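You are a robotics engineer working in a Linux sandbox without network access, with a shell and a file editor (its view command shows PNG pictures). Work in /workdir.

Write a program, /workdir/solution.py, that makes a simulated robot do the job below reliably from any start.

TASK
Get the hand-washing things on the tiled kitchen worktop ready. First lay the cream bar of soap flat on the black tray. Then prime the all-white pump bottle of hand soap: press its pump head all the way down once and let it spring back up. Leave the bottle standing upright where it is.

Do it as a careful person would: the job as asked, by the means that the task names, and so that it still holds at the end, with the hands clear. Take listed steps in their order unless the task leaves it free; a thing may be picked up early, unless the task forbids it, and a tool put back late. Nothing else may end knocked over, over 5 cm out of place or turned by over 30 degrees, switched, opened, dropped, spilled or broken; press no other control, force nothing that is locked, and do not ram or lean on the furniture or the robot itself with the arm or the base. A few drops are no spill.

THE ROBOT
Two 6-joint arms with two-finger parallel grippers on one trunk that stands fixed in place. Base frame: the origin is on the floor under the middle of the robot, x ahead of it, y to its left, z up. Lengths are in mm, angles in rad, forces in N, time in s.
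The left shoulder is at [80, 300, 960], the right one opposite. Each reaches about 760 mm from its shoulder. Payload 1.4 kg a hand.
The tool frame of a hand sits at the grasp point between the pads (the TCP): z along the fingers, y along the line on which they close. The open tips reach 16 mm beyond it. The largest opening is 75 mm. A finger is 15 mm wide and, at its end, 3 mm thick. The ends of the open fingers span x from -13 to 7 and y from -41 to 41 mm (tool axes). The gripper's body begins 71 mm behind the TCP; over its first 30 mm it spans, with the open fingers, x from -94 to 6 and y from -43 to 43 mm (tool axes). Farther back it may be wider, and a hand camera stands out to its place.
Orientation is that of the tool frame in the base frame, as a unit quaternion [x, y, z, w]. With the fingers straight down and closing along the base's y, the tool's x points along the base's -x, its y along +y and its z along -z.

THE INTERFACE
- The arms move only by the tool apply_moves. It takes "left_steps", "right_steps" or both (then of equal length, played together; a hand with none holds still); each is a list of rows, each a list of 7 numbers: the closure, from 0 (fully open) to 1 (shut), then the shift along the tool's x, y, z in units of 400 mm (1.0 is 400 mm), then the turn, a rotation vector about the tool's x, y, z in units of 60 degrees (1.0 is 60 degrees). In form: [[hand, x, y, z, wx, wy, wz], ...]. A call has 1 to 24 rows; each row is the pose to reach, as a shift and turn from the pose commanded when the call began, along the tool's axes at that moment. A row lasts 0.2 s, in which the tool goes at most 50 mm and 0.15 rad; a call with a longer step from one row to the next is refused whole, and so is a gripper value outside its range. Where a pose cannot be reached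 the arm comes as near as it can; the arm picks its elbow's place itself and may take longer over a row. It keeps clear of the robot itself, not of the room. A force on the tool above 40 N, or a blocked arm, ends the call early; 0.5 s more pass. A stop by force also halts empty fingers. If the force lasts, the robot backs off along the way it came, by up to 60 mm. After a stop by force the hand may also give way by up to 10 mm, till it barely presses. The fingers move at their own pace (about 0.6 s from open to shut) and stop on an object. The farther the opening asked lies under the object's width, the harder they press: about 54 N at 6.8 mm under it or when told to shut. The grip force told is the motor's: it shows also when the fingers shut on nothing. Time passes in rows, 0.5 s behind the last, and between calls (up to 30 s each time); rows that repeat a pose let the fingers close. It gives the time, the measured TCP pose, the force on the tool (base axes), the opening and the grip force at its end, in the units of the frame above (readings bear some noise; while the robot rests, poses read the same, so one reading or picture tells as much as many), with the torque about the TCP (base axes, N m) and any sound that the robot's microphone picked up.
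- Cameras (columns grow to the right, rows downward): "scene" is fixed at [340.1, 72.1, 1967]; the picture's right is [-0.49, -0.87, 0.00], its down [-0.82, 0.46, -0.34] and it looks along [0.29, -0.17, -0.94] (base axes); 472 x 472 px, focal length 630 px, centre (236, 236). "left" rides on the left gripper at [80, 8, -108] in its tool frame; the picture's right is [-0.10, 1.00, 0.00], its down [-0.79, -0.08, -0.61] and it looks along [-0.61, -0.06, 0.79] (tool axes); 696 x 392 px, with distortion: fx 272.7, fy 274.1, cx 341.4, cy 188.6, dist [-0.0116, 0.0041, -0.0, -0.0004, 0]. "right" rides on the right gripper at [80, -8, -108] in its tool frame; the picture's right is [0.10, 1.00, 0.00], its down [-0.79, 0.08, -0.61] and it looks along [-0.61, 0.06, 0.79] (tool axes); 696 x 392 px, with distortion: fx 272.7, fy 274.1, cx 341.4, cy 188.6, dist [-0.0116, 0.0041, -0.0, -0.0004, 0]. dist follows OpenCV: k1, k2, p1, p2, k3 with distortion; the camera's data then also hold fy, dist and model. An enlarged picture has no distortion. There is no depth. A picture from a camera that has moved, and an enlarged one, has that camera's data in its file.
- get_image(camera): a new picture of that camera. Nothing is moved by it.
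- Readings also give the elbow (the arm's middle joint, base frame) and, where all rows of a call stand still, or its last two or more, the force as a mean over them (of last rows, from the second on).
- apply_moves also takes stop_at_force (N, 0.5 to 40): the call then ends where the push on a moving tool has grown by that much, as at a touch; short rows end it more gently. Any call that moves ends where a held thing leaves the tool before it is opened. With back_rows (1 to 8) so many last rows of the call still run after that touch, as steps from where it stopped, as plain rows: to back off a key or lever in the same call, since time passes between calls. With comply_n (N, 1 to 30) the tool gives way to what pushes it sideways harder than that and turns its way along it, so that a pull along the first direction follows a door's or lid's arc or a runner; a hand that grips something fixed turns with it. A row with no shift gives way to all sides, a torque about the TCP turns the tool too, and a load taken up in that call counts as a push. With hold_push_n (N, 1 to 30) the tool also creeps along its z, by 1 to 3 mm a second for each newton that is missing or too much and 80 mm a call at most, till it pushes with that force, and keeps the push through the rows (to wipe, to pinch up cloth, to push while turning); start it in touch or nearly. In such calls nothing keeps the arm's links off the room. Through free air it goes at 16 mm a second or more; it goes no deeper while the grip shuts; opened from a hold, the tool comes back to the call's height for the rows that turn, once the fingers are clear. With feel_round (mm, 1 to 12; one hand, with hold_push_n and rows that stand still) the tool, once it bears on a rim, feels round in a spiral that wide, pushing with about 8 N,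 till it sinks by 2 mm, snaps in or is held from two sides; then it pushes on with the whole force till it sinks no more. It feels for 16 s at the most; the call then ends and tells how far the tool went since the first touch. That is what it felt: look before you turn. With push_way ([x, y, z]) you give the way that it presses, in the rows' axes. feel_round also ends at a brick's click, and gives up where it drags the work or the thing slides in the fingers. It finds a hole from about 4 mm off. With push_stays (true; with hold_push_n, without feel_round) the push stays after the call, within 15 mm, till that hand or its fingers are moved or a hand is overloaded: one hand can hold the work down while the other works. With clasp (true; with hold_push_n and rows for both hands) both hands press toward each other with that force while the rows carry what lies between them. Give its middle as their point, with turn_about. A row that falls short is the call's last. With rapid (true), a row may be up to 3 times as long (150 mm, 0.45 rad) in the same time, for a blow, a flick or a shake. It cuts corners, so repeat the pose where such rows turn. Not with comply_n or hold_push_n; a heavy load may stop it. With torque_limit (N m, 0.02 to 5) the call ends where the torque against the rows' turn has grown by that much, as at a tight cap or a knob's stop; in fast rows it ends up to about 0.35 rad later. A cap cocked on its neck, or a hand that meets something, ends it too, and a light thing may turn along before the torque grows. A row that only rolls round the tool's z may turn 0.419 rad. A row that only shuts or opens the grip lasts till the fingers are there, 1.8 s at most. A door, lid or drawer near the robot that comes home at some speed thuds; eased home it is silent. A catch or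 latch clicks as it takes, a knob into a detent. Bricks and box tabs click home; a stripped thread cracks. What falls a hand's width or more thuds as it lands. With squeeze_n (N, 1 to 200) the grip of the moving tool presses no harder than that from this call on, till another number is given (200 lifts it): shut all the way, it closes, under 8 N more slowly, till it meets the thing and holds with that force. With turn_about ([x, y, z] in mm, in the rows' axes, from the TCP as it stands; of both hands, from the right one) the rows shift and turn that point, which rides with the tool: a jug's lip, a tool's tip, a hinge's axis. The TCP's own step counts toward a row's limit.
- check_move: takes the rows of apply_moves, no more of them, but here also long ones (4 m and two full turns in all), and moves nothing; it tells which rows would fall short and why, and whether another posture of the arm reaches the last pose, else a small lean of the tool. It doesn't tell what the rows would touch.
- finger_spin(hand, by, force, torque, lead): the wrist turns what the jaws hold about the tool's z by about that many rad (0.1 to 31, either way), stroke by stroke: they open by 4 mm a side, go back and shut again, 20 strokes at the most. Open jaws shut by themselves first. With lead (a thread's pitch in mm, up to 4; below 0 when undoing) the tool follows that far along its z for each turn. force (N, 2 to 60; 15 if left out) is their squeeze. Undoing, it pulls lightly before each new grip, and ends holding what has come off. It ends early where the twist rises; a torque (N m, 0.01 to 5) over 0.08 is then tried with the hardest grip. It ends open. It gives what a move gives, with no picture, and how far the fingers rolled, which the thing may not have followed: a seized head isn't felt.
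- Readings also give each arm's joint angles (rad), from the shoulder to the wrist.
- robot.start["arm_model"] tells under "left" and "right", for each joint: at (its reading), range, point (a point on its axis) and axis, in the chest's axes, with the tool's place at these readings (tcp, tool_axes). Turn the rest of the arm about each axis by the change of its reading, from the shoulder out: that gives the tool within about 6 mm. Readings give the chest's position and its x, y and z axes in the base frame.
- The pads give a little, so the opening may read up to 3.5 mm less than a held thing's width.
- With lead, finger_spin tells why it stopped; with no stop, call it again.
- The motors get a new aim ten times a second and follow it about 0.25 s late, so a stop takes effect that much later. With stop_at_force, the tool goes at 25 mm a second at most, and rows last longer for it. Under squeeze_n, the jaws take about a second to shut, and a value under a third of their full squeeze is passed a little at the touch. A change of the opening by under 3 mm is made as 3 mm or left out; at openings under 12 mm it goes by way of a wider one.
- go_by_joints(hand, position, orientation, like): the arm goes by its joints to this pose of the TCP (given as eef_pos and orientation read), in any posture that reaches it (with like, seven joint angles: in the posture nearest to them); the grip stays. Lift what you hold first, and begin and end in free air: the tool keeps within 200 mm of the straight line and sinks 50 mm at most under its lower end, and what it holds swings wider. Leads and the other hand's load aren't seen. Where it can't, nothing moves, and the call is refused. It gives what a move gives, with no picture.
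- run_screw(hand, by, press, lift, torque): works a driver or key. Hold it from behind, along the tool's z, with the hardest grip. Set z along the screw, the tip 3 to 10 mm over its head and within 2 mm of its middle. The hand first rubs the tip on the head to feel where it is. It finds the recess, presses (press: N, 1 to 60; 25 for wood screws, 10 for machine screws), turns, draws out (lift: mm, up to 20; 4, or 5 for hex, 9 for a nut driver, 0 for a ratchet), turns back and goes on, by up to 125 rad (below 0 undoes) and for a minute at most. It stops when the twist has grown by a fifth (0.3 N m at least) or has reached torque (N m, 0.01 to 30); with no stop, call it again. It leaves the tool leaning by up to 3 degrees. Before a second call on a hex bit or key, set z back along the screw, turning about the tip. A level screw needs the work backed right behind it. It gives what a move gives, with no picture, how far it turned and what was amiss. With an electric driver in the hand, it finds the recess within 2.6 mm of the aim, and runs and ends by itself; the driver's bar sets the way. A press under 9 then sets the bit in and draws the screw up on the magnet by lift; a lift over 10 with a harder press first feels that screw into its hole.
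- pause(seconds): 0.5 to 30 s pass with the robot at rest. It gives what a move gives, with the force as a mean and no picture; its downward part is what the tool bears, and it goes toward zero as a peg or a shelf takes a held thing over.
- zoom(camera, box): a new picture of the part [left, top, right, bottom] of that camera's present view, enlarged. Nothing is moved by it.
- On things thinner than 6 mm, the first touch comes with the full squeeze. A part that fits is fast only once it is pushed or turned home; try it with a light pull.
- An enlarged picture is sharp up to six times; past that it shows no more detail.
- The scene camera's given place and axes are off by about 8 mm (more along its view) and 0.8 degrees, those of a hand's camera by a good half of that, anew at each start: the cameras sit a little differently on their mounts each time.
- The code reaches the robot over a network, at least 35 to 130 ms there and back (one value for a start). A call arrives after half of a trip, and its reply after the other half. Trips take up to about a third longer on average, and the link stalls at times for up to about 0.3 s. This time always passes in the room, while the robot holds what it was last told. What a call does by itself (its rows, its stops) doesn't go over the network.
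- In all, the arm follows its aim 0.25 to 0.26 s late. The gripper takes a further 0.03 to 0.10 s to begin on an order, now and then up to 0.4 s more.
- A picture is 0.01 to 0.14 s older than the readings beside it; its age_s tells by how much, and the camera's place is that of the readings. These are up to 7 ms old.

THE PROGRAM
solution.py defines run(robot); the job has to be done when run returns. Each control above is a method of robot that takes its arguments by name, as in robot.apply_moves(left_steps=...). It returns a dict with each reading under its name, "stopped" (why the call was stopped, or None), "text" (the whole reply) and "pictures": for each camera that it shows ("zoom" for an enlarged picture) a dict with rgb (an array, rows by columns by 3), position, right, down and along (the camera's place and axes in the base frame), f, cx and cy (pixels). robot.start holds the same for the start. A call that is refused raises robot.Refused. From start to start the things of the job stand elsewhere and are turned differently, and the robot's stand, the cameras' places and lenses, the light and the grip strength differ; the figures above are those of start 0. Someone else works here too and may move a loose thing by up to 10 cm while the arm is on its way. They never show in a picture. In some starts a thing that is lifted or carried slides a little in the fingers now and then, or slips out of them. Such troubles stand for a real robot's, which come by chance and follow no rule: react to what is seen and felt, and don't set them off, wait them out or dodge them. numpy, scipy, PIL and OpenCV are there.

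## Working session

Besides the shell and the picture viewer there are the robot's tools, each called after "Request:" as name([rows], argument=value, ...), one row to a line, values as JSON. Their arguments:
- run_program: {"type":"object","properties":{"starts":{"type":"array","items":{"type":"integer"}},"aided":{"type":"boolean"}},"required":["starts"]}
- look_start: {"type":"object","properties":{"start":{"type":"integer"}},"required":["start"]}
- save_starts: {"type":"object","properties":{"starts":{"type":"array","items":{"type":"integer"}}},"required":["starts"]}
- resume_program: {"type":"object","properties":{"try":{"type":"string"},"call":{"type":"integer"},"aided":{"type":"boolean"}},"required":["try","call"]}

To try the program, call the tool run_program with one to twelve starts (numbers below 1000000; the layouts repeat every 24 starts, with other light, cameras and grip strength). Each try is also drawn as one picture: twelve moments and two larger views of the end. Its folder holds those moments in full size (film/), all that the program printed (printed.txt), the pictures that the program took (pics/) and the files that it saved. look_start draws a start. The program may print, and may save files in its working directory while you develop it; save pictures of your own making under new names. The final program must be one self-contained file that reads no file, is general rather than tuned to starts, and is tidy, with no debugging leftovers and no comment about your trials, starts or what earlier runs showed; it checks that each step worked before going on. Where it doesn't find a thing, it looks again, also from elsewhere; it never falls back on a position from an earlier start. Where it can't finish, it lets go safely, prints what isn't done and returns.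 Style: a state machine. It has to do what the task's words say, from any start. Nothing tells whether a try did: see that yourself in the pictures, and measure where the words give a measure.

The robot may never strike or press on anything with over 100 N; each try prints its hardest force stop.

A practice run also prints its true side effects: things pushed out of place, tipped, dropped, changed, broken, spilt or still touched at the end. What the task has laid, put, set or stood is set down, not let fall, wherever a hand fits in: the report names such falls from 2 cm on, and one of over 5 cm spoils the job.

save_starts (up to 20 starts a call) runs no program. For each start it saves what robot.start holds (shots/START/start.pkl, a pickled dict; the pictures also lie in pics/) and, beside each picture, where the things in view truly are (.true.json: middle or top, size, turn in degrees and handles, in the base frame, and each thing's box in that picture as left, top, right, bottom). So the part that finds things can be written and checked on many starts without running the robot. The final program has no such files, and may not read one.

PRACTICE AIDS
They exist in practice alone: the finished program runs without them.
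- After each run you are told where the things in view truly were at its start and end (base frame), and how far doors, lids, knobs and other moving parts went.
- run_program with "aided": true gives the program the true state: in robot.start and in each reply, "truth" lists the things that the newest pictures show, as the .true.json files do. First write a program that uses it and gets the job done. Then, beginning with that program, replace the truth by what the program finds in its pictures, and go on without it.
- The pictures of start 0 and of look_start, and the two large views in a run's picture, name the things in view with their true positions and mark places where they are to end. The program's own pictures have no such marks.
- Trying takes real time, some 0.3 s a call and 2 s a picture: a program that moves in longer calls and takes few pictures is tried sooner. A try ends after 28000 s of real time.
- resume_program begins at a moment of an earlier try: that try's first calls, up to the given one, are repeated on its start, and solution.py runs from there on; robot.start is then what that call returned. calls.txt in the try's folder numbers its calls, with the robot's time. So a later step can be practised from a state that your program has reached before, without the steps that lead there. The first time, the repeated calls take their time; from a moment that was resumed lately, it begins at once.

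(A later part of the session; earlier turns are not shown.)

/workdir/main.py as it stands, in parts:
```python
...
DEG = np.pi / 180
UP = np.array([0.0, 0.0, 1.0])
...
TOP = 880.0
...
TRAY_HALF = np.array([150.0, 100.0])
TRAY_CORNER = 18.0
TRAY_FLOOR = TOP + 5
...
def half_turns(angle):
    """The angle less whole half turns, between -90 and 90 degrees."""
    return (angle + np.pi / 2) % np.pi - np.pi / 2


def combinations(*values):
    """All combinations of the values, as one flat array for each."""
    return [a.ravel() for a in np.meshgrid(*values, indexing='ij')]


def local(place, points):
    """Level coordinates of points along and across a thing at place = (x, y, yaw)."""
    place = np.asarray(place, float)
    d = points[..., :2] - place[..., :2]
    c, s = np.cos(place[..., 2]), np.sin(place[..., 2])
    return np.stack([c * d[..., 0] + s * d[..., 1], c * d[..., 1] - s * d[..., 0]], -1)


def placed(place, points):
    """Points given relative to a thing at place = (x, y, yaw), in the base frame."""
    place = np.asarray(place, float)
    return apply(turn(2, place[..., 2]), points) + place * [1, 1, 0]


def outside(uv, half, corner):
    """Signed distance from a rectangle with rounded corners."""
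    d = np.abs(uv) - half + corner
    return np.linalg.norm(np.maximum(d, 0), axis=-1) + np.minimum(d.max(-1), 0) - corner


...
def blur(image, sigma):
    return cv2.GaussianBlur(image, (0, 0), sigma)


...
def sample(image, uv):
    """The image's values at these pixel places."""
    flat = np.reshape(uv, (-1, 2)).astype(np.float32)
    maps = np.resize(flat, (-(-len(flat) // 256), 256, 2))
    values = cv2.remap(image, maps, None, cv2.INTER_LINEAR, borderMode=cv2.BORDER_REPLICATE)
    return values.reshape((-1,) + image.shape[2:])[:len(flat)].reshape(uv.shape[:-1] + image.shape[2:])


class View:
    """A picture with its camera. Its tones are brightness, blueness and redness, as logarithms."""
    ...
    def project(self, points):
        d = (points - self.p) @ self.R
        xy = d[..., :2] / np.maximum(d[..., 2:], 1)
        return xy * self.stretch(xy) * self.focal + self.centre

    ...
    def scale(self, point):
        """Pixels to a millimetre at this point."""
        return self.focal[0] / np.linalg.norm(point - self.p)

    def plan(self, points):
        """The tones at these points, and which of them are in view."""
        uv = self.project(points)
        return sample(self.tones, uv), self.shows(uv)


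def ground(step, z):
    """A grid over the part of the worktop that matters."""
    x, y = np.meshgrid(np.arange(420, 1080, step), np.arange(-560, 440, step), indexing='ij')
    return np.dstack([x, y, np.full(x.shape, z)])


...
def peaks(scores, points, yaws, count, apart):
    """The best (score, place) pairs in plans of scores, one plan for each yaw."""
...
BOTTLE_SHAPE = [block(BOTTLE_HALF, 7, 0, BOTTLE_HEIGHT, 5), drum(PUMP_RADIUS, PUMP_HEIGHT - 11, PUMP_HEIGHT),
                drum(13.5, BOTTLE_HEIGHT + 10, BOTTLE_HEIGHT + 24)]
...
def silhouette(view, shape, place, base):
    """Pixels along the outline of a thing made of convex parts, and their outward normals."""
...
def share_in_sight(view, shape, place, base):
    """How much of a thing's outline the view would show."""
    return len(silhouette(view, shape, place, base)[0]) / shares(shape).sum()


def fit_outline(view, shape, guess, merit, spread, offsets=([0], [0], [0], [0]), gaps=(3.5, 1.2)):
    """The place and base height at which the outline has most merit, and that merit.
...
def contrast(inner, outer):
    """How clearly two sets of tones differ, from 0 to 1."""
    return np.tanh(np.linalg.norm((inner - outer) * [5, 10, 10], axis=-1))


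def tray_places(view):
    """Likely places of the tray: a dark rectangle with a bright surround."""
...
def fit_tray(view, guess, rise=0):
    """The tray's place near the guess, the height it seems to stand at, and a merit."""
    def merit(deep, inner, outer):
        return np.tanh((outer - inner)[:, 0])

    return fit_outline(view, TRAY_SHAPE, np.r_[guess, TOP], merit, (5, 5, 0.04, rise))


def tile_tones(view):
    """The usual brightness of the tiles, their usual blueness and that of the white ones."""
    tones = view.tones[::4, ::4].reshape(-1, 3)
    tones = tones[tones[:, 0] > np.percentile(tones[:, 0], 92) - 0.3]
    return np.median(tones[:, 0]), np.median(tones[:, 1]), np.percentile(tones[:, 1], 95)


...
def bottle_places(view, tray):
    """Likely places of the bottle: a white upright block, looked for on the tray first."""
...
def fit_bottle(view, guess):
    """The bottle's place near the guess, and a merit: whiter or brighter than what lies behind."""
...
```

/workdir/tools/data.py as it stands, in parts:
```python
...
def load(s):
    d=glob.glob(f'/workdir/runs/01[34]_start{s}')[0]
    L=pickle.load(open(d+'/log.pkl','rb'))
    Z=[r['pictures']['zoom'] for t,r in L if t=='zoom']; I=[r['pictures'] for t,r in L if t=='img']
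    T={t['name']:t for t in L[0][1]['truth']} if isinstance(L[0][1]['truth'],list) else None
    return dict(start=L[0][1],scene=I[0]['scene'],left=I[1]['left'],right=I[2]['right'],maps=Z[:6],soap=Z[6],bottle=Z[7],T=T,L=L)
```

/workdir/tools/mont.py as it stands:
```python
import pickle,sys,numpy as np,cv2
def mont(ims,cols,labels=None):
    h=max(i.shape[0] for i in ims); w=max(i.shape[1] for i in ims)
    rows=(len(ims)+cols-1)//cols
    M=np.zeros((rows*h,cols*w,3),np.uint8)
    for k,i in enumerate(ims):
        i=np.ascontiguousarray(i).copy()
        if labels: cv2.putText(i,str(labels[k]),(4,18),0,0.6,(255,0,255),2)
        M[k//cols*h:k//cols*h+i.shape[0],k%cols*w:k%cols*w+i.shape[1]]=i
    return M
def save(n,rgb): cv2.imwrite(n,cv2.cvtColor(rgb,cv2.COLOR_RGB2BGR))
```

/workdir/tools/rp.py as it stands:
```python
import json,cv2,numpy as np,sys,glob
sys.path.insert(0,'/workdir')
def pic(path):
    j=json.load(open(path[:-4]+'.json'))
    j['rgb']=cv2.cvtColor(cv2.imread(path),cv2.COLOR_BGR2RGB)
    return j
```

Request:
save_starts(starts=[1140,1141,1142,1143,1144,1145,1146,1147,1148,1149,1150,1151,1152,1153,1154,1155,1156,1157,1158,1159])

```text
shots/1140: start.pkl, pics/000_scene.true.json, pics/000_right.true.json, pics/000_left.true.json
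shots/1141: start.pkl, pics/000_scene.true.json, pics/000_right.true.json, pics/000_left.true.json
shots/1142: start.pkl, pics/000_scene.true.json, pics/000_right.true.json, pics/000_left.true.json
shots/1143: start.pkl, pics/000_scene.true.json, pics/000_right.true.json, pics/000_left.true.json
shots/1144: start.pkl, pics/000_scene.true.json, pics/000_right.true.json, pics/000_left.true.json
shots/1145: start.pkl, pics/000_scene.true.json, pics/000_right.true.json, pics/000_left.true.json
shots/1146: start.pkl, pics/000_scene.true.json, pics/000_right.true.json, pics/000_left.true.json
shots/1147: start.pkl, pics/000_scene.true.json, pics/000_right.true.json, pics/000_left.true.json
shots/1148: start.pkl, pics/000_scene.true.json, pics/000_right.true.json, pics/000_left.true.json
shots/1149: start.pkl, pics/000_scene.true.json, pics/000_right.true.json, pics/000_left.true.json
shots/1150: start.pkl, pics/000_scene.true.json, pics/000_right.true.json, pics/000_left.true.json
shots/1151: start.pkl, pics/000_scene.true.json, pics/000_right.true.json, pics/000_left.true.json
shots/1152: start.pkl, pics/000_scene.true.json, pics/000_right.true.json, pics/000_left.true.json
shots/1153: start.pkl, pics/000_scene.true.json, pics/000_right.true.json, pics/000_left.true.json
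shots/1154: start.pkl, pics/000_scene.true.json, pics/000_right.true.json, pics/000_left.true.json
shots/1155: start.pkl, pics/000_scene.true.json, pics/000_right.true.json, pics/000_left.true.json
shots/1156: start.pkl, pics/000_scene.true.json, pics/000_right.true.json, pics/000_left.true.json
shots/1157: start.pkl, pics/000_scene.true.json, pics/000_right.true.json, pics/000_left.true.json
shots/1158: start.pkl, pics/000_scene.true.json, pics/000_right.true.json, pics/000_left.true.json
shots/1159: start.pkl, pics/000_scene.true.json, pics/000_right.true.json, pics/000_left.true.json
```

```bash
cd /workdir/tools; cat > shots.py <<'E'
from rp import *
import os
def shot(s):
    d=f'/workdir/shots/{s}/pics/'
    p=pic(d+'000_scene.png'); T={t['name']:t for t in json.load(open(d+'000_scene.true.json'))['things']}
    return p,T
ALL=sorted(int(s) for s in os.listdir('/workdir/shots'))
E
cat > glare.py <<'E'
from shots import *
import main as M, pickle
from mont import *
R=[]
for s in ALL:
    p,T=shot(s); v=M.View(p); t=T['lacquer tray']; tray=np.r_[t['centre'][:2],t['yaw']*M.DEG]
    pts=M.placed(tray,np.transpose(M.combinations(np.arange(-130,131,5),np.arange(-80,81,5),[885])))
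    tones,seen=v.plan(pts); bright=M.tile_tones(v)[0]
    R.append((s,np.percentile(tones[seen,0],75)-bright,np.median(tones[seen,0])-bright,bright))
R=np.array(R); o=np.argsort(-R[:,1])
np.set_printoptions(precision=2,suppress=True,linewidth=200)
print(R[o][:40].T[:2]); print(R[o][:40,0]%24); print(np.percentile(R[:,1],[10,50,70,80,90]), np.percentile(R[:,3],[0,10,50,90,100]))
ims=[]
for s in R[o][:20,0].astype(int):
    p,T=shot(s); b=T['lacquer tray']['box']; c=np.clip([(b[0]+b[2])//2,(b[1]+b[3])//2],125,472-125)
    ims.append(p['rgb'][c[1]-125:c[1]+125,c[0]-125:c[0]+125])
save('/workdir/view/a.png',mont(ims,5,R[o][:20,0].astype(int)))
E
python3 glare.py
```

```text
[[1156.   1036.   1108.   1064.   1084.   1132.   1112.   1026.   1035.      8.      2.   1155.   1124.   1063.   1131.      3.   1040.   1053.   1158.      7.   1148.   1016.   1077.     28.
  1038.   1107.   1127.   1052.   1159.   1083.   1106.     21.   1076.   1015.   1129.   1012.   1060.   1105.   1039.     27.  ]
 [   0.13   -0.41   -0.52   -0.61   -0.69   -0.72   -0.75   -0.77   -0.78   -0.94   -0.96   -1.09   -1.09   -1.1    -1.11   -1.12   -1.13   -1.13   -1.17   -1.17   -1.18   -1.18   -1.19   -1.21
    -1.23   -1.24   -1.26   -1.27   -1.29   -1.29   -1.29   -1.29   -1.3    -1.3    -1.32   -1.32   -1.32   -1.32   -1.32   -1.32]]
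[ 4.  4.  4.  8.  4.  4.  8. 18.  3.  8.  2.  3. 20.  7.  3.  3.  8. 21.  6.  7. 20.  8. 21.  4.  6.  3. 23. 20.  7.  3.  2. 21. 20.  7.  1.  4.  4.  1.  7.  3.]
[-1.49 -1.4  -1.37 -1.33 -1.18] [5.16 5.29 5.41 5.5  5.58]Traceback (most recent call last):
  File "/workdir/tools/glare.py", line 17, in <module>
    save('/workdir/view/a.png',mont(ims,5,R[o][:20,0].astype(int)))
                               ~~~~^^^^^^^^^^^^^^^^^^^^^^^^^^^^^^^
  File "/workdir/tools/mont.py", line 8, in mont
    if labels: cv2.putText(i,str(labels[k]),(4,18),0,0.6,(255,0,255),2)
       ^^^^^^
ValueError: The truth value of an array with more than one element is ambiguous. Use a.any() or a.all()
```

View /workdir/view/a.png

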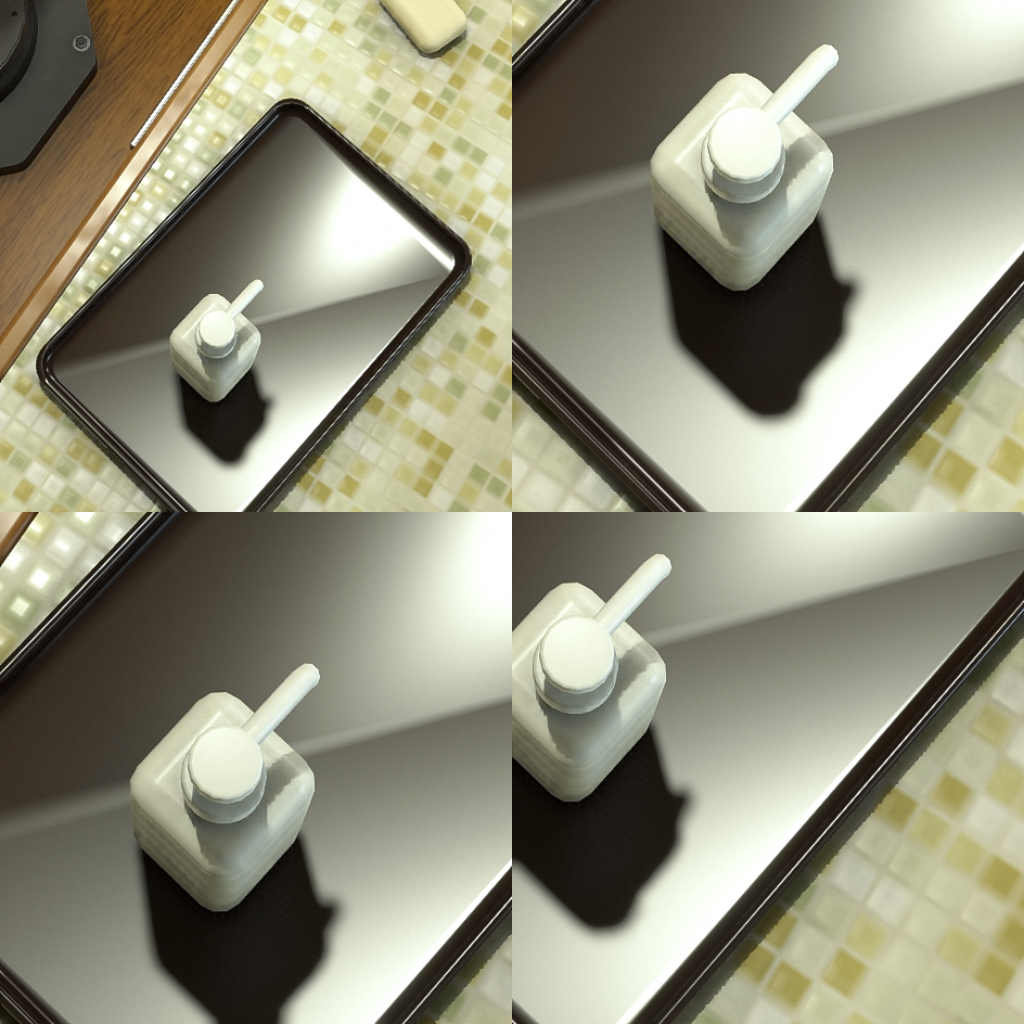

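```bash
cd /workdir/tools; sed -i 's/if labels:/if labels is not None:/' mont.py; python3 glare.py >/dev/null
```

```text
(no output)
```

View /workdir/view/a.png

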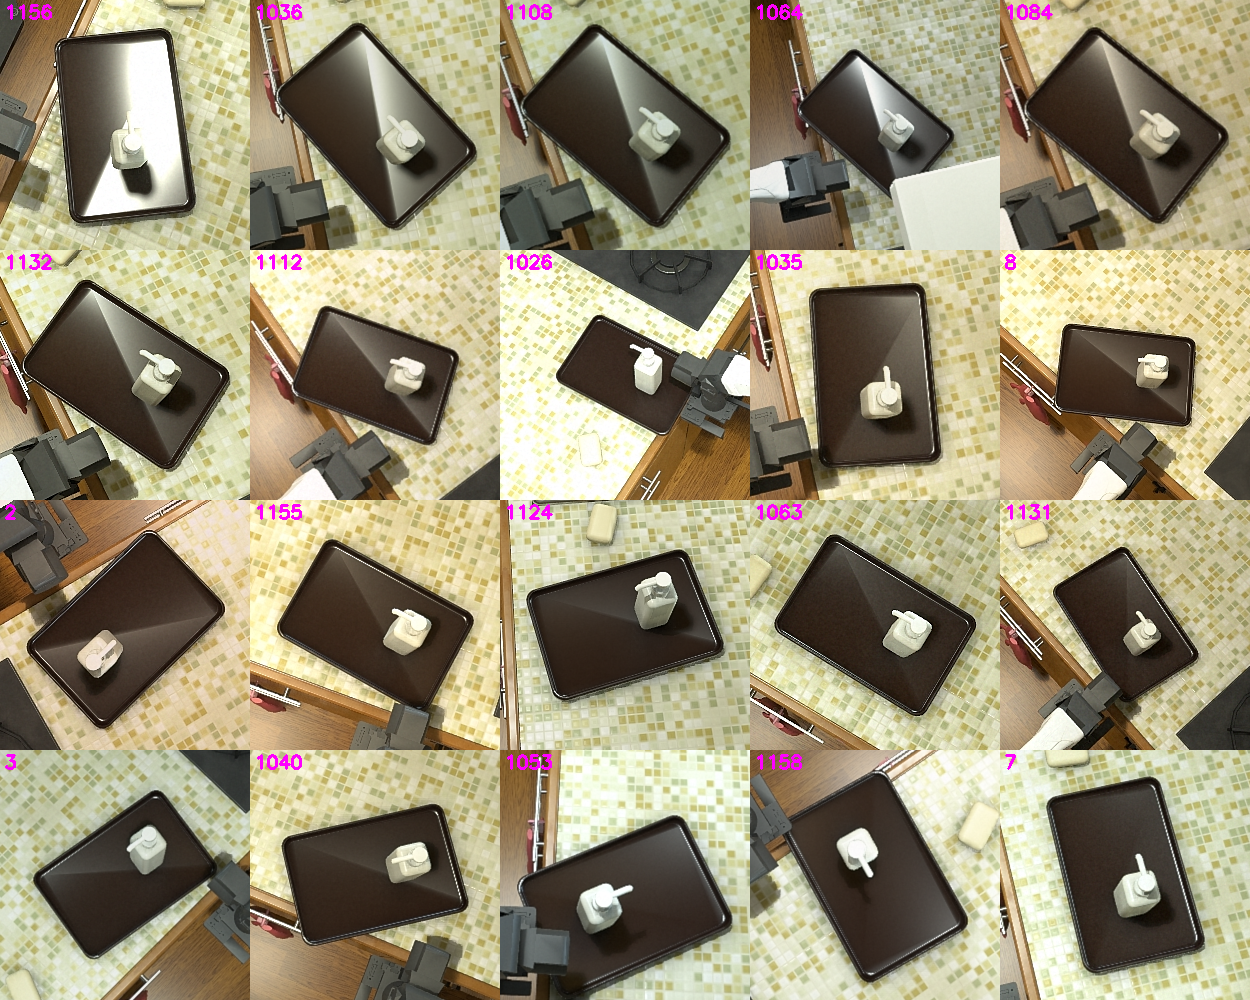

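```bash
cd /workdir/tools; cat > wtest.py <<'E'
from shots import *
import main as M, pickle
from multiprocessing import Pool
cv2.setNumThreads(1)
def one(s):
    p,T=shot(s); v=M.View(p); t=T['lacquer tray']; tray=np.r_[t['centre'][:2],t['yaw']*M.DEG]
    fits=[M.fit_tray(v,g) for _,g in M.tray_places(v)]; place,_,mt=max(fits,key=lambda f:f[2])
    e=place[:2]-tray[:2]
    b=np.array(T['hand soap pump']['handles'][0][:2])+e
    B=M.bottle_places(v,place); d=[np.linalg.norm(g[:2]-b) for _,g in B]
    k=int(np.argmin(d)); bf=[M.fit_bottle(v,g) for _,g in B[:max(3,k+1)]]
    sat=np.mean(v.tones[...,0]>np.log(250+12))
    so=T.get('bar of soap')
    return dict(s=s,te=np.linalg.norm(e),ty=M.half_turns(place[2]-tray[2])/M.DEG,mt=mt,k=k,d=d[k],be=np.linalg.norm(bf[k][0][:2]-b),mb=bf[k][1],mo=max([m for j,(q,m) in enumerate(bf) if np.linalg.norm(q[:2]-b)>15],default=0),sat=sat,soap=so is not None,
      share=M.share_in_sight(v,M.SOAP_SHAPE,np.r_[so['centre'][:2],so['yaw']*M.DEG],880) if so else -1, bright=M.tile_tones(v)[0],scale=v.scale(np.r_[tray[:2],880]))
if __name__=='__main__':
    R=Pool(2).map(one,ALL); pickle.dump(R,open('wtest.pkl','wb'))
    f=lambda r:' '.join(f'{k}={v:.2f}' if isinstance(v,float) or hasattr(v,'dtype') else f'{k}={v}' for k,v in r.items())
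    for r in R:
        if r['te']>45 or abs(r['ty'])>3 or r['mt']<0.5 or r['k']>0 or r['be']>6 or r['mb']<0.55 or r['mo']>0.4 or r['share']<0.9: print(f(r))
    for k in 'te mt be mb mo sat scale'.split(): print(k,np.round(np.percentile([r[k] for r in R],[0,2,10,50,90,98,100]),2))
    print('sat',[(r['s'],round(r['sat'],2)) for r in sorted(R,key=lambda r:-r['sat'])[:12]])
E
time OMP_NUM_THREADS=1 python3 wtest.py
```

```text
s=0 te=20.03 ty=1.12 mt=0.71 k=0 d=10.06 be=3.20 mb=0.94 mo=0.44 sat=0.01 soap=True share=1.00 bright=5.33 scale=0.53
s=2 te=16.72 ty=0.16 mt=0.64 k=0 d=5.03 be=0.61 mb=0.81 mo=0.46 sat=0.00 soap=True share=1.00 bright=5.42 scale=0.56
s=4 te=22.90 ty=0.95 mt=0.61 k=2 d=27.24 be=3.00 mb=0.89 mo=0.27 sat=0.00 soap=True share=1.00 bright=5.31 scale=0.41
s=8 te=13.70 ty=1.39 mt=0.74 k=0 d=27.50 be=30.60 mb=0.29 mo=0.37 sat=0.07 soap=True share=1.00 bright=5.48 scale=0.44
s=10 te=5.84 ty=0.68 mt=0.68 k=0 d=15.65 be=4.59 mb=0.94 mo=0.51 sat=0.08 soap=True share=1.00 bright=5.49 scale=0.53
s=11 te=14.54 ty=-0.49 mt=0.61 k=0 d=4.22 be=2.84 mb=0.95 mo=0.42 sat=0.02 soap=True share=1.00 bright=5.38 scale=0.57
s=14 te=11.54 ty=0.92 mt=0.74 k=0 d=13.80 be=3.83 mb=0.95 mo=0.42 sat=0.00 soap=True share=1.00 bright=5.38 scale=0.57
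s=16 te=23.79 ty=0.69 mt=0.68 k=2 d=21.44 be=4.32 mb=0.92 mo=0.36 sat=0.05 soap=True share=1.00 bright=5.47 scale=0.55
s=17 te=11.92 ty=-1.43 mt=0.73 k=2 d=19.08 be=4.04 mb=0.92 mo=0.43 sat=0.08 soap=True share=1.00 bright=5.49 scale=0.42
s=18 te=1.41 ty=0.64 mt=0.62 k=0 d=25.84 be=2.20 mb=0.95 mo=0.57 sat=0.04 soap=True share=1.00 bright=5.44 scale=0.50
s=19 te=17.14 ty=1.17 mt=0.72 k=0 d=10.36 be=4.29 mb=0.94 mo=0.47 sat=0.01 soap=True share=1.00 bright=5.41 scale=0.57
s=21 te=13.36 ty=0.39 mt=0.62 k=0 d=8.93 be=0.78 mb=0.89 mo=0.48 sat=0.04 soap=True share=1.00 bright=5.48 scale=0.58
s=22 te=18.40 ty=1.44 mt=0.72 k=0 d=7.63 be=4.37 mb=0.85 mo=0.41 sat=0.01 soap=True share=1.00 bright=5.39 scale=0.55
s=24 te=8.64 ty=0.22 mt=0.74 k=0 d=5.25 be=2.25 mb=0.94 mo=0.42 sat=0.02 soap=True share=1.00 bright=5.39 scale=0.57
s=25 te=18.88 ty=0.91 mt=0.76 k=2 d=25.94 be=4.54 mb=0.94 mo=0.37 sat=0.00 soap=True share=1.00 bright=5.33 scale=0.44
s=28 te=1.50 ty=1.24 mt=0.68 k=0 d=7.10 be=1.92 mb=0.87 mo=0.42 sat=0.01 soap=True share=1.00 bright=5.37 scale=0.57
s=32 te=9.00 ty=0.29 mt=0.64 k=2 d=18.46 be=3.02 mb=0.87 mo=0.32 sat=0.00 soap=True share=1.00 bright=5.32 scale=0.51
s=33 te=16.11 ty=0.06 mt=0.75 k=0 d=9.90 be=3.78 mb=0.96 mo=0.40 sat=0.01 soap=True share=1.00 bright=5.35 scale=0.55
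s=34 te=30.89 ty=-0.47 mt=0.75 k=0 d=10.96 be=4.11 mb=0.95 mo=0.47 sat=0.01 soap=True share=1.00 bright=5.43 scale=0.54
s=35 te=17.77 ty=-0.10 mt=0.67 k=0 d=6.68 be=2.68 mb=0.96 mo=0.41 sat=0.00 soap=True share=1.00 bright=5.31 scale=0.43
s=36 te=12.63 ty=-0.39 mt=0.79 k=3 d=27.25 be=3.63 mb=0.95 mo=0.28 sat=0.02 soap=True share=1.00 bright=5.40 scale=0.44
s=38 te=9.63 ty=0.60 mt=0.71 k=0 d=2.54 be=2.29 mb=0.94 mo=0.50 sat=0.01 soap=True share=1.00 bright=5.40 scale=0.56
s=1002 te=10.47 ty=0.37 mt=0.63 k=0 d=6.17 be=0.84 mb=0.93 mo=0.43 sat=0.09 soap=True share=1.00 bright=5.50 scale=0.57
s=1004 te=13.44 ty=-0.33 mt=0.73 k=0 d=7.72 be=2.45 mb=0.92 mo=0.48 sat=0.00 soap=True share=1.00 bright=5.20 scale=0.57
s=1006 te=10.90 ty=0.55 mt=0.68 k=0 d=14.87 be=4.27 mb=0.92 mo=0.44 sat=0.02 soap=True share=1.00 bright=5.32 scale=0.54
s=1008 te=12.74 ty=1.21 mt=0.59 k=0 d=8.00 be=3.10 mb=0.95 mo=0.40 sat=0.00 soap=True share=1.00 bright=5.28 scale=0.55
s=1009 te=15.40 ty=0.61 mt=0.61 k=4 d=16.58 be=6.31 mb=0.92 mo=0.30 sat=0.11 soap=True share=1.00 bright=5.52 scale=0.54
s=1012 te=31.82 ty=0.75 mt=0.65 k=2 d=17.41 be=2.43 mb=0.85 mo=0.37 sat=0.06 soap=True share=1.00 bright=5.45 scale=0.40
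s=1015 te=19.14 ty=-0.05 mt=0.73 k=0 d=6.42 be=2.97 mb=0.89 mo=0.43 sat=0.00 soap=True share=1.00 bright=5.22 scale=0.57
s=1018 te=6.79 ty=-0.77 mt=0.75 k=2 d=24.42 be=3.67 mb=0.93 mo=0.24 sat=0.00 soap=True share=1.00 bright=5.30 scale=0.46
s=1019 te=14.63 ty=-0.58 mt=0.65 k=0 d=9.29 be=2.33 mb=0.92 mo=0.46 sat=0.09 soap=True share=1.00 bright=5.48 scale=0.57
s=1022 te=15.84 ty=0.66 mt=0.68 k=1 d=14.05 be=2.95 mb=0.93 mo=0.32 sat=0.01 soap=True share=1.00 bright=5.42 scale=0.50
s=1023 te=7.13 ty=-0.03 mt=0.62 k=3 d=22.83 be=4.61 mb=0.90 mo=0.33 sat=0.04 soap=True share=1.00 bright=5.49 scale=0.56
s=1025 te=2.36 ty=-0.25 mt=0.78 k=0 d=8.42 be=2.95 mb=0.95 mo=0.50 sat=0.03 soap=True share=1.00 bright=5.42 scale=0.46
s=1030 te=14.53 ty=0.93 mt=0.42 k=0 d=16.87 be=9.91 mb=0.96 mo=0.47 sat=0.01 soap=True share=1.00 bright=5.42 scale=0.54
s=1032 te=4.58 ty=0.31 mt=0.72 k=0 d=7.02 be=3.61 mb=0.93 mo=0.42 sat=0.00 soap=True share=1.00 bright=5.34 scale=0.57
s=1036 te=17.44 ty=-0.23 mt=0.62 k=3 d=30.30 be=15.33 mb=0.34 mo=0.41 sat=0.00 soap=True share=1.00 bright=5.37 scale=0.59
s=1037 te=2.21 ty=1.06 mt=0.67 k=0 d=6.91 be=2.36 mb=0.94 mo=0.42 sat=0.00 soap=True share=1.00 bright=5.25 scale=0.53
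s=1039 te=17.58 ty=-0.11 mt=0.73 k=0 d=12.91 be=4.95 mb=0.94 mo=0.44 sat=0.00 soap=True share=1.00 bright=5.42 scale=0.58
s=1040 te=8.76 ty=0.69 mt=0.64 k=0 d=7.31 be=1.12 mb=0.80 mo=0.47 sat=0.02 soap=True share=1.00 bright=5.38 scale=0.56
s=1042 te=13.54 ty=-0.62 mt=0.70 k=2 d=13.55 be=4.04 mb=0.96 mo=0.33 sat=0.07 soap=True share=1.00 bright=5.47 scale=0.42
s=1044 te=13.18 ty=0.84 mt=0.77 k=0 d=18.09 be=2.21 mb=0.95 mo=0.46 sat=0.11 soap=True share=1.00 bright=5.54 scale=0.57
s=1045 te=15.92 ty=0.46 mt=0.69 k=0 d=25.01 be=4.85 mb=0.87 mo=0.48 sat=0.00 soap=True share=1.00 bright=5.33 scale=0.56
s=1046 te=20.64 ty=0.08 mt=0.78 k=3 d=6.18 be=5.52 mb=0.97 mo=0.44 sat=0.00 soap=True share=1.00 bright=5.16 scale=0.44
s=1047 te=5.81 ty=-0.40 mt=0.70 k=0 d=9.52 be=2.77 mb=0.94 mo=0.42 sat=0.01 soap=True share=1.00 bright=5.44 scale=0.55
s=1048 te=6.12 ty=0.08 mt=0.67 k=0 d=11.33 be=1.82 mb=0.92 mo=0.42 sat=0.01 soap=True share=1.00 bright=5.44 scale=0.56
s=1053 te=23.58 ty=1.04 mt=0.45 k=0 d=9.88 be=2.09 mb=0.78 mo=0.37 sat=0.05 soap=True share=1.00 bright=5.51 scale=0.60
s=1054 te=14.24 ty=1.10 mt=0.63 k=0 d=7.98 be=2.23 mb=0.88 mo=0.50 sat=0.01 soap=True share=1.00 bright=5.37 scale=0.54
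s=1055 te=7.97 ty=0.30 mt=0.70 k=0 d=2.66 be=2.25 mb=0.92 mo=0.46 sat=0.00 soap=True share=1.00 bright=5.29 scale=0.52
s=1056 te=19.60 ty=0.88 mt=0.74 k=3 d=28.11 be=3.68 mb=0.91 mo=0.37 sat=0.00 soap=True share=1.00 bright=5.33 scale=0.43
s=1057 te=6.27 ty=-0.29 mt=0.72 k=2 d=17.94 be=4.16 mb=0.91 mo=0.39 sat=0.04 soap=True share=1.00 bright=5.45 scale=0.56
s=1062 te=12.45 ty=-0.49 mt=0.50 k=0 d=5.42 be=3.44 mb=0.87 mo=0.44 sat=0.15 soap=True share=1.00 bright=5.55 scale=0.61
s=1063 te=15.32 ty=-0.88 mt=0.75 k=0 d=7.96 be=1.94 mb=0.87 mo=0.43 sat=0.01 soap=True share=1.00 bright=5.35 scale=0.58
s=1064 te=14.76 ty=0.58 mt=0.55 k=1 d=38.02 be=36.81 mb=0.29 mo=0.38 sat=0.00 soap=True share=1.00 bright=5.35 scale=0.45
s=1066 te=12.32 ty=0.09 mt=0.77 k=0 d=24.93 be=4.49 mb=0.95 mo=0.40 sat=0.08 soap=True share=1.00 bright=5.45 scale=0.51
s=1068 te=22.39 ty=-1.04 mt=0.71 k=0 d=8.02 be=1.74 mb=0.91 mo=0.42 sat=0.00 soap=True share=1.00 bright=5.22 scale=0.56
s=1069 te=23.66 ty=0.25 mt=0.67 k=0 d=8.17 be=0.95 mb=0.92 mo=0.40 sat=0.15 soap=True share=1.00 bright=5.55 scale=0.57
s=1070 te=5.56 ty=0.63 mt=0.73 k=0 d=2.57 be=2.31 mb=0.95 mo=0.47 sat=0.01 soap=True share=1.00 bright=5.32 scale=0.57
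s=1072 te=16.76 ty=-0.22 mt=0.75 k=0 d=8.43 be=1.92 mb=0.90 mo=0.43 sat=0.00 soap=True share=1.00 bright=5.38 scale=0.57
s=1074 te=17.20 ty=0.34 mt=0.64 k=0 d=23.17 be=3.60 mb=0.92 mo=0.47 sat=0.00 soap=True share=1.00 bright=5.38 scale=0.47
s=1076 te=9.30 ty=1.01 mt=0.61 k=0 d=8.84 be=1.74 mb=0.92 mo=0.40 sat=0.03 soap=True share=1.00 bright=5.48 scale=0.57
s=1077 te=9.27 ty=1.07 mt=0.48 k=0 d=24.25 be=3.58 mb=0.87 mo=0.45 sat=0.03 soap=True share=1.00 bright=5.52 scale=0.57
s=1081 te=5.24 ty=-0.45 mt=0.73 k=2 d=26.37 be=3.60 mb=0.92 mo=0.47 sat=0.02 soap=True share=1.00 bright=5.40 scale=0.44
s=1083 te=20.35 ty=-0.82 mt=0.68 k=2 d=24.06 be=1.76 mb=0.89 mo=0.42 sat=0.04 soap=True share=1.00 bright=5.45 scale=0.44
s=1084 te=10.33 ty=0.87 mt=0.61 k=1 d=20.40 be=1.79 mb=0.57 mo=0.38 sat=0.00 soap=True share=1.00 bright=5.32 scale=0.59
s=1091 te=22.68 ty=0.48 mt=0.59 k=1 d=19.80 be=1.77 mb=0.95 mo=0.18 sat=0.04 soap=True share=1.00 bright=5.42 scale=0.58
s=1092 te=4.00 ty=-0.30 mt=0.73 k=0 d=11.25 be=2.12 mb=0.94 mo=0.42 sat=0.08 soap=True share=1.00 bright=5.50 scale=0.57
s=1093 te=9.29 ty=-0.60 mt=0.74 k=0 d=30.65 be=22.08 mb=0.36 mo=0.36 sat=0.03 soap=True share=1.00 bright=5.39 scale=0.43
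s=1094 te=15.58 ty=1.07 mt=0.73 k=0 d=4.65 be=3.21 mb=0.97 mo=0.42 sat=0.01 soap=True share=1.00 bright=5.26 scale=0.57
s=1096 te=16.40 ty=-0.36 mt=0.69 k=0 d=2.48 be=1.80 mb=0.91 mo=0.46 sat=0.07 soap=True share=1.00 bright=5.48 scale=0.53
s=1097 te=9.80 ty=-1.08 mt=0.83 k=1 d=22.76 be=3.67 mb=0.95 mo=0.38 sat=0.06 soap=True share=1.00 bright=5.46 scale=0.43
s=1098 te=11.85 ty=-0.44 mt=0.67 k=0 d=26.74 be=1.50 mb=0.94 mo=0.54 sat=0.08 soap=True share=1.00 bright=5.50 scale=0.43
s=1099 te=18.03 ty=0.46 mt=0.66 k=3 d=29.54 be=3.71 mb=0.94 mo=0.41 sat=0.15 soap=True share=1.00 bright=5.55 scale=0.57
s=1102 te=4.06 ty=0.63 mt=0.74 k=0 d=27.69 be=2.73 mb=0.91 mo=0.43 sat=0.00 soap=True share=1.00 bright=5.35 scale=0.50
s=1108 te=7.37 ty=-0.80 mt=0.57 k=1 d=28.27 be=17.10 mb=0.21 mo=0.38 sat=0.00 soap=True share=1.00 bright=5.29 scale=0.59
s=1109 te=8.25 ty=-0.46 mt=0.68 k=0 d=34.61 be=3.24 mb=0.93 mo=0.41 sat=0.12 soap=True share=1.00 bright=5.53 scale=0.44
s=1110 te=13.33 ty=0.08 mt=0.55 k=0 d=29.57 be=31.43 mb=0.44 mo=0.44 sat=0.06 soap=True share=1.00 bright=5.45 scale=0.57
s=1111 te=23.39 ty=1.21 mt=0.57 k=0 d=28.05 be=1.49 mb=0.92 mo=0.42 sat=0.00 soap=True share=1.00 bright=5.35 scale=0.52
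s=1113 te=8.36 ty=0.53 mt=0.71 k=0 d=12.36 be=2.89 mb=0.96 mo=0.49 sat=0.02 soap=True share=1.00 bright=5.44 scale=0.55
s=1114 te=14.71 ty=-0.17 mt=0.71 k=1 d=22.43 be=4.46 mb=0.96 mo=0.31 sat=0.03 soap=True share=1.00 bright=5.41 scale=0.46
s=1117 te=17.90 ty=0.22 mt=0.80 k=0 d=10.51 be=3.90 mb=0.95 mo=0.41 sat=0.00 soap=True share=1.00 bright=5.37 scale=0.56
s=1119 te=23.68 ty=0.35 mt=0.73 k=0 d=27.00 be=32.08 mb=0.43 mo=0.45 sat=0.10 soap=True share=1.00 bright=5.48 scale=0.45
s=1120 te=9.38 ty=0.36 mt=0.65 k=3 d=31.04 be=1.96 mb=0.91 mo=0.32 sat=0.06 soap=True share=1.00 bright=5.47 scale=0.56
s=1123 te=20.65 ty=0.33 mt=0.55 k=0 d=3.74 be=2.94 mb=0.94 mo=0.41 sat=0.00 soap=True share=1.00 bright=5.35 scale=0.58
s=1126 te=21.81 ty=0.96 mt=0.74 k=0 d=5.97 be=3.38 mb=0.92 mo=0.43 sat=0.00 soap=True share=1.00 bright=5.32 scale=0.50
s=1128 te=13.24 ty=0.38 mt=0.72 k=0 d=11.80 be=4.12 mb=0.94 mo=0.41 sat=0.05 soap=True share=1.00 bright=5.47 scale=0.57
s=1129 te=7.97 ty=1.19 mt=0.75 k=0 d=21.63 be=3.58 mb=0.89 mo=0.43 sat=0.01 soap=True share=1.00 bright=5.44 scale=0.47
s=1130 te=26.20 ty=0.33 mt=0.70 k=0 d=17.56 be=3.61 mb=0.94 mo=0.43 sat=0.00 soap=True share=1.00 bright=5.44 scale=0.51
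s=1131 te=25.98 ty=-0.52 mt=0.69 k=0 d=11.94 be=1.93 mb=0.87 mo=0.49 sat=0.02 soap=True share=1.00 bright=5.36 scale=0.44
s=1132 te=2.94 ty=0.53 mt=0.69 k=0 d=36.21 be=33.47 mb=0.29 mo=0.29 sat=0.01 soap=True share=1.00 bright=5.45 scale=0.59
s=1133 te=26.22 ty=1.61 mt=0.71 k=0 d=19.21 be=1.67 mb=0.90 mo=0.40 sat=0.06 soap=True share=1.00 bright=5.51 scale=0.58
s=1139 te=10.87 ty=0.29 mt=0.56 k=0 d=10.69 be=3.92 mb=0.96 mo=0.41 sat=0.00 soap=True share=1.00 bright=5.33 scale=0.58
s=1140 te=18.66 ty=-0.39 mt=0.81 k=0 d=13.40 be=4.22 mb=0.96 mo=0.47 sat=0.04 soap=True share=1.00 bright=5.45 scale=0.55
s=1142 te=17.09 ty=0.31 mt=0.77 k=0 d=16.60 be=4.48 mb=0.92 mo=0.46 sat=0.07 soap=True share=1.00 bright=5.51 scale=0.56
s=1143 te=13.81 ty=0.70 mt=0.72 k=0 d=8.17 be=3.26 mb=0.91 mo=0.47 sat=0.00 soap=True share=1.00 bright=5.45 scale=0.56
s=1144 te=15.48 ty=0.68 mt=0.72 k=0 d=8.46 be=1.13 mb=0.92 mo=0.41 sat=0.00 soap=True share=1.00 bright=5.38 scale=0.55
s=1148 te=10.97 ty=0.18 mt=0.63 k=0 d=10.05 be=1.68 mb=0.84 mo=0.47 sat=0.03 soap=True share=1.00 bright=5.42 scale=0.57
s=1151 te=12.59 ty=-1.30 mt=0.69 k=3 d=14.66 be=5.08 mb=0.93 mo=0.42 sat=0.04 soap=True share=1.00 bright=5.47 scale=0.56
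s=1153 te=16.40 ty=1.24 mt=0.73 k=0 d=30.32 be=3.58 mb=0.93 mo=0.43 sat=0.06 soap=True share=1.00 bright=5.51 scale=0.55
s=1156 te=22.77 ty=0.71 mt=0.57 k=2 d=53.74 be=49.13 mb=0.28 mo=0.48 sat=0.07 soap=True share=1.00 bright=5.45 scale=0.60
s=1158 te=10.27 ty=-0.85 mt=0.57 k=0 d=4.65 be=0.39 mb=0.89 mo=0.44 sat=0.02 soap=True share=1.00 bright=5.49 scale=0.60
s=1159 te=10.16 ty=-0.42 mt=0.74 k=0 d=9.19 be=1.98 mb=0.91 mo=0.41 sat=0.00 soap=True share=1.00 bright=5.36 scale=0.57
te [ 0.7   2.2   5.54 13.4  23.4  28.8  43.06]
mt [0.42 0.5  0.57 0.68 0.75 0.79 0.83]
be [ 0.39  0.81  1.53  3.15  4.95 31.45 49.13]
mb [0.21 0.29 0.85 0.93 0.96 0.97 0.97]
mo [0.14 0.19 0.26 0.38 0.47 0.5  0.57]
sat [0.   0.   0.   0.02 0.08 0.15 0.26]
scale [0.4  0.42 0.43 0.55 0.58 0.6  0.61]
sat [(1134, np.float64(0.26)), (1026, np.float64(0.21)), (1059, np.float64(0.18)), (1014, np.float64(0.17)), (1062, np.float64(0.15)), (1099, np.float64(0.15)), (1069, np.float64(0.15)), (1100, np.float64(0.13)), (1109, np.float64(0.12)), (1105, np.float64(0.12)), (1044, np.float64(0.11)), (1005, np.float64(0.11))]
real	2m34.694s
user	4m43.952s
sys	0m15.520s
```

```bash
cd /workdir/tools; cat > bstat.py <<'E'
from shots import *
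import main as M, pickle
from multiprocessing import Pool
cv2.setNumThreads(1)
def one(s):
    p,T=shot(s); v=M.View(p); t=T['lacquer tray']; tray=np.r_[t['centre'][:2],t['yaw']*M.DEG]
    place,_,mt=max((M.fit_tray(v,g) for _,g in M.tray_places(v)[:1]),key=lambda f:f[2]); e=place[:2]-tray[:2]
    b=np.r_[np.array(T['hand soap pump']['handles'][0][:2])+e,T['hand soap bottle']['yaw']*M.DEG]
    def merit(deep,inner,outer): return M.contrast(inner,outer)
    b2,_,m=M.fit_outline(v,M.BOTTLE_SHAPE,np.r_[b,885],merit,(2,2,0.03,0))
    if np.linalg.norm(b2[:2]-b[:2])>7: b2=b
    uv,n=M.silhouette(v,M.BOTTLE_SHAPE,b2,885); inner=M.sample(v.tones,uv-2.2*n)
    bright,usual,white=M.tile_tones(v)
    so=T['bar of soap']; st=M.sample(v.tones,v.project(np.array([[*(np.array(so['centre'][:2])+e),902]])))[0]
    return s,place,b2,[np.median(inner[:,0])-bright,np.percentile(inner[:,0],5)-bright,np.median(inner[:,1])-white,np.percentile(inner[:,1],5)-white,np.percentile(inner[:,1],95)-white,inner[:,1].std(),inner[:,2].std(),st[1]-white,usual-white]
R=Pool(2).map(one,ALL); pickle.dump({r[0]:r[1:3] for r in R},open('btruth.pkl','wb'))
A=np.array([r[3] for r in R]); np.set_printoptions(precision=2,suppress=True,linewidth=200)
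for n,c in zip('medB lowB medb lowb hib sdb sdr soapb usual'.split(),A.T): print(n,np.percentile(c,[0,2,10,50,90,98,100]))
E
time OMP_NUM_THREADS=1 python3 bstat.py
```

```text
multiprocessing.pool.RemoteTraceback: 
"""
Traceback (most recent call last):
  File "/workdir/tools/bstat.py", line 8, in one
    b=np.r_[np.array(T['hand soap pump']['handles'][0][:2])+e,T['hand soap bottle']['yaw']*M.DEG]
                                                              ~^^^^^^^^^^^^^^^^^^^^
KeyError: 'hand soap bottle'
"""

The above exception was the direct cause of the following exception:

Traceback (most recent call last):
  File "/workdir/tools/bstat.py", line 16, in <module>
    R=Pool(2).map(one,ALL); pickle.dump({r[0]:r[1:3] for r in R},open('btruth.pkl','wb'))
KeyError: 'hand soap bottle'

real	0m40.348s
user	1m18.064s
sys	0m0.489s
```

```bash
cd /workdir/tools; python3 - <<'E'
from shots import *
miss=[s for s in ALL if 'hand soap bottle' not in shot(s)[1]]; print(miss)
E
sed -i "s/T\['hand soap bottle'\]\['yaw'\]\*M.DEG/T.get('hand soap bottle',t)['yaw']*M.DEG/" bstat.py; time OMP_NUM_THREADS=1 python3 bstat.py
```

```text
[20, 1004, 1028, 1052, 1076, 1100, 1124, 1148]
medB [-0.42 -0.39 -0.29 -0.19 -0.06  0.03  0.06]
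lowB [-1.62 -0.9  -0.75 -0.48 -0.36 -0.31 -0.22]
medb [-0.19 -0.18 -0.15 -0.09 -0.04 -0.02 -0.  ]
lowb [-0.32 -0.27 -0.23 -0.14 -0.08 -0.06 -0.03]
hib [-0.08 -0.06 -0.04  0.    0.06  0.13  0.16]
sdb [0.02 0.03 0.03 0.05 0.07 0.08 0.11]
sdr [0.01 0.01 0.01 0.02 0.03 0.03 0.07]
soapb [-0.31 -0.27 -0.23 -0.17 -0.1  -0.06 -0.01]
usual [-0.26 -0.24 -0.21 -0.15 -0.11 -0.09 -0.07]
real	0m56.064s
user	1m48.436s
sys	0m0.494s
```

```bash
cd /workdir/tools; cat > bnew.py <<'E'
from rp import *
from main import *
def plain_edge(inner, outer):
    odd = inner - np.median(inner, -2, keepdims=True)
    odd[..., 0] = np.minimum(odd[..., 0] + 0.5, 0) / 2
    return contrast(inner, outer) - np.tanh((odd ** 2).sum(-1) / 0.2 ** 2)

def bottle_merit(view):
    dim = tile_tones(view)[0] - 1.0
    def merit(deep, inner, outer):
        pale = np.clip((inner[..., 0] - dim) / 0.3, 0, 1)
        uneven = np.tanh((((inner - deep) * [1.5, 7, 7]) ** 2).sum(-1))
        return pale * plain_edge(inner, outer) - U*uneven
    return merit
U=0.5
def bottle_places(view, tray):
    merit = bottle_merit(view)
    steps = np.arange(-20, 21, 4.0)
    shifts = np.transpose(combinations(steps, steps, [0]))
    anchors = ground(44.0, TRAY_FLOOR).reshape(-1, 3)
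    anchors = anchors[(outside(local(tray, anchors), TRAY_HALF, TRAY_CORNER) < 60)]
    scale = view.scale(np.r_[tray[:2], TOP])
    gap = max(3.0 * scale, 1.3)
    tones = blur(view.tones, gap / 1.5)
    yaws = np.arange(0, 90, 22.5) * DEG
    scores = np.full((len(yaws), len(anchors), len(shifts)), -1.0)
    for (i, yaw), (j, anchor) in itertools.product(enumerate(yaws), enumerate(anchors)):
        uv, normals = silhouette(view, BOTTLE_SHAPE, np.r_[anchor[:2], yaw], TRAY_FLOOR)
        if len(uv) > 40:
            middle = anchor + 80 * UP
            uv, normals = uv[::3] + (view.project(middle + shifts) - view.project(middle))[:, None], normals[::3]
            scores[i, j] = merit(*(sample(tones, uv + d * normals) for d in (-gap - 3.5 * scale, -gap, gap))).mean(1)
    return peaks(scores, anchors[:, None] + shifts, yaws, 3, 25)

def fit_bottle(view, guess):
    offsets = [-5, 0, 5], [-5, 0, 5], np.arange(0, 90, 15) * DEG, [0]
    place, _, merit = fit_outline(view, BOTTLE_SHAPE, np.r_[guess, TRAY_FLOOR], bottle_merit(view), (5, 5, 0.1, 0), offsets)
    return place, merit
E
cat > btest.py <<'E'
from shots import *
import bnew as N, main as M, pickle, time
from multiprocessing import Pool
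cv2.setNumThreads(1)
TR=pickle.load(open('btruth.pkl','rb'))
def one(s):
    p,T=shot(s); v=M.View(p); tray,b=TR[s]; t0=time.time()
    B=N.bottle_places(v,tray); t1=time.time()-t0
    F=[N.fit_bottle(v,g) for _,g in B]; d=[np.linalg.norm(g[:2]-b[:2]) for g,_ in F]; k=int(np.argmin(d))
    return [s,k,np.linalg.norm(B[k][1][:2]-b[:2]),d[k],B[k][0],max([sc for (sc,g),e in zip(B,d) if e>15],default=0),F[k][1],max([m for (g,m),e in zip(F,d) if e>15],default=0),t1]
if __name__=='__main__':
    S=eval(sys.argv[1]) if len(sys.argv)>1 else ALL
    A=np.array(Pool(2).map(one,S)); np.set_printoptions(precision=2,suppress=True,linewidth=200)
    names='s k dcand dfit score oscore merit omerit t'.split()
    for n,c in list(zip(names,A.T))[1:]: print(n,np.percentile(c,[0,2,10,50,90,98,100]))
    print(names); print(A[np.argsort(A[:,6]-A[:,7]-(A[:,3]>8))][:9])
E
time OMP_NUM_THREADS=1 python3 btest.py "[1156,1036,1108,1064,1084,1132,1112,1026,1035,8,1093,1110,1119,1134,1059,1014,1009,1151,18,10,1098,1030,1053,2,1046,36]"
```

```text
k [0.  0.  0.  0.  0.5 1.5 2. ]
dcand [  0.18   0.21   0.69   2.07  71.59 151.58 157.5 ]
dfit [  0.07   0.08   0.37   1.29  71.01 152.14 157.44]
score [0.51 0.52 0.6  0.69 0.81 0.85 0.87]
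oscore [0.48 0.48 0.5  0.55 0.62 0.69 0.73]
merit [0.5  0.52 0.62 0.81 0.89 0.9  0.91]
omerit [0.42 0.44 0.48 0.55 0.63 0.65 0.67]
t [0.33 0.33 0.36 0.4  0.42 0.44 0.45]
['s', 'k', 'dcand', 'dfit', 'score', 'oscore', 'merit', 'omerit', 't']
[[1014.      1.    145.66  146.85    0.51    0.59    0.5     0.57    0.42]
 [1119.      2.    157.5   157.44    0.53    0.56    0.55    0.6     0.39]
 [1156.      0.    134.12  131.78    0.73    0.73    0.58    0.58    0.41]
 [1030.      0.      9.07   10.24    0.81    0.48    0.9     0.49    0.42]
 [1053.      0.      1.54    0.86    0.69    0.62    0.7     0.63    0.33]
 [1132.      0.      0.25    0.58    0.67    0.58    0.65    0.54    0.43]
 [  18.      1.      2.29    1.24    0.63    0.65    0.82    0.67    0.36]
 [1134.      0.      2.07    1.56    0.69    0.57    0.73    0.56    0.35]
 [   8.      0.      0.78    1.      0.61    0.58    0.76    0.58    0.37]]
real	0m13.073s
user	0m23.488s
sys	0m0.114s
```

```bash
cd /workdir/tools; cat > bshow.py <<'E'
from shots import *
import bnew as N, main as M, pickle
from mont import *
TR=pickle.load(open('btruth.pkl','rb')); ims=[]; S=eval(sys.argv[1])
for s in S:
    p,T=shot(s); v=M.View(p); tray,b=TR[s]
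    c=np.clip(v.project(np.r_[b[:2],950]).astype(int),60,412); im=cv2.resize(p['rgb'][c[1]-60:c[1]+60,c[0]-60:c[0]+60],None,fx=2.5,fy=2.5,interpolation=cv2.INTER_CUBIC)
    f,m=N.fit_bottle(v,b); print(s,np.round(f-b,1),round(m,2))
    for u in M.silhouette(v,M.BOTTLE_SHAPE,f,885)[0][::3]: cv2.circle(im,tuple(((u-c+60.5)*2.5).astype(int).tolist()),1,(255,0,0),-1)
    ims.append(im)
save('/workdir/view/a.png',mont(ims,4,S))
E
python3 bshow.py "[1014,1119,1156,1030,1053,1132,18,1134]"
```

```text
1014 [-0.1 -0.1  0. ] 0.57
1119 [0.4 0.2 0.1] 0.5
1156 [-0.5  0.6  0. ] 0.47
1030 [ 5.1 -8.8  0. ] 0.9
1053 [0.6 0.6 0.1] 0.7
1132 [0.7 0.5 1.5] 0.65
18 [0.1 1.2 1.5] 0.82
1134 [0.8 1.4 0. ] 0.73
```

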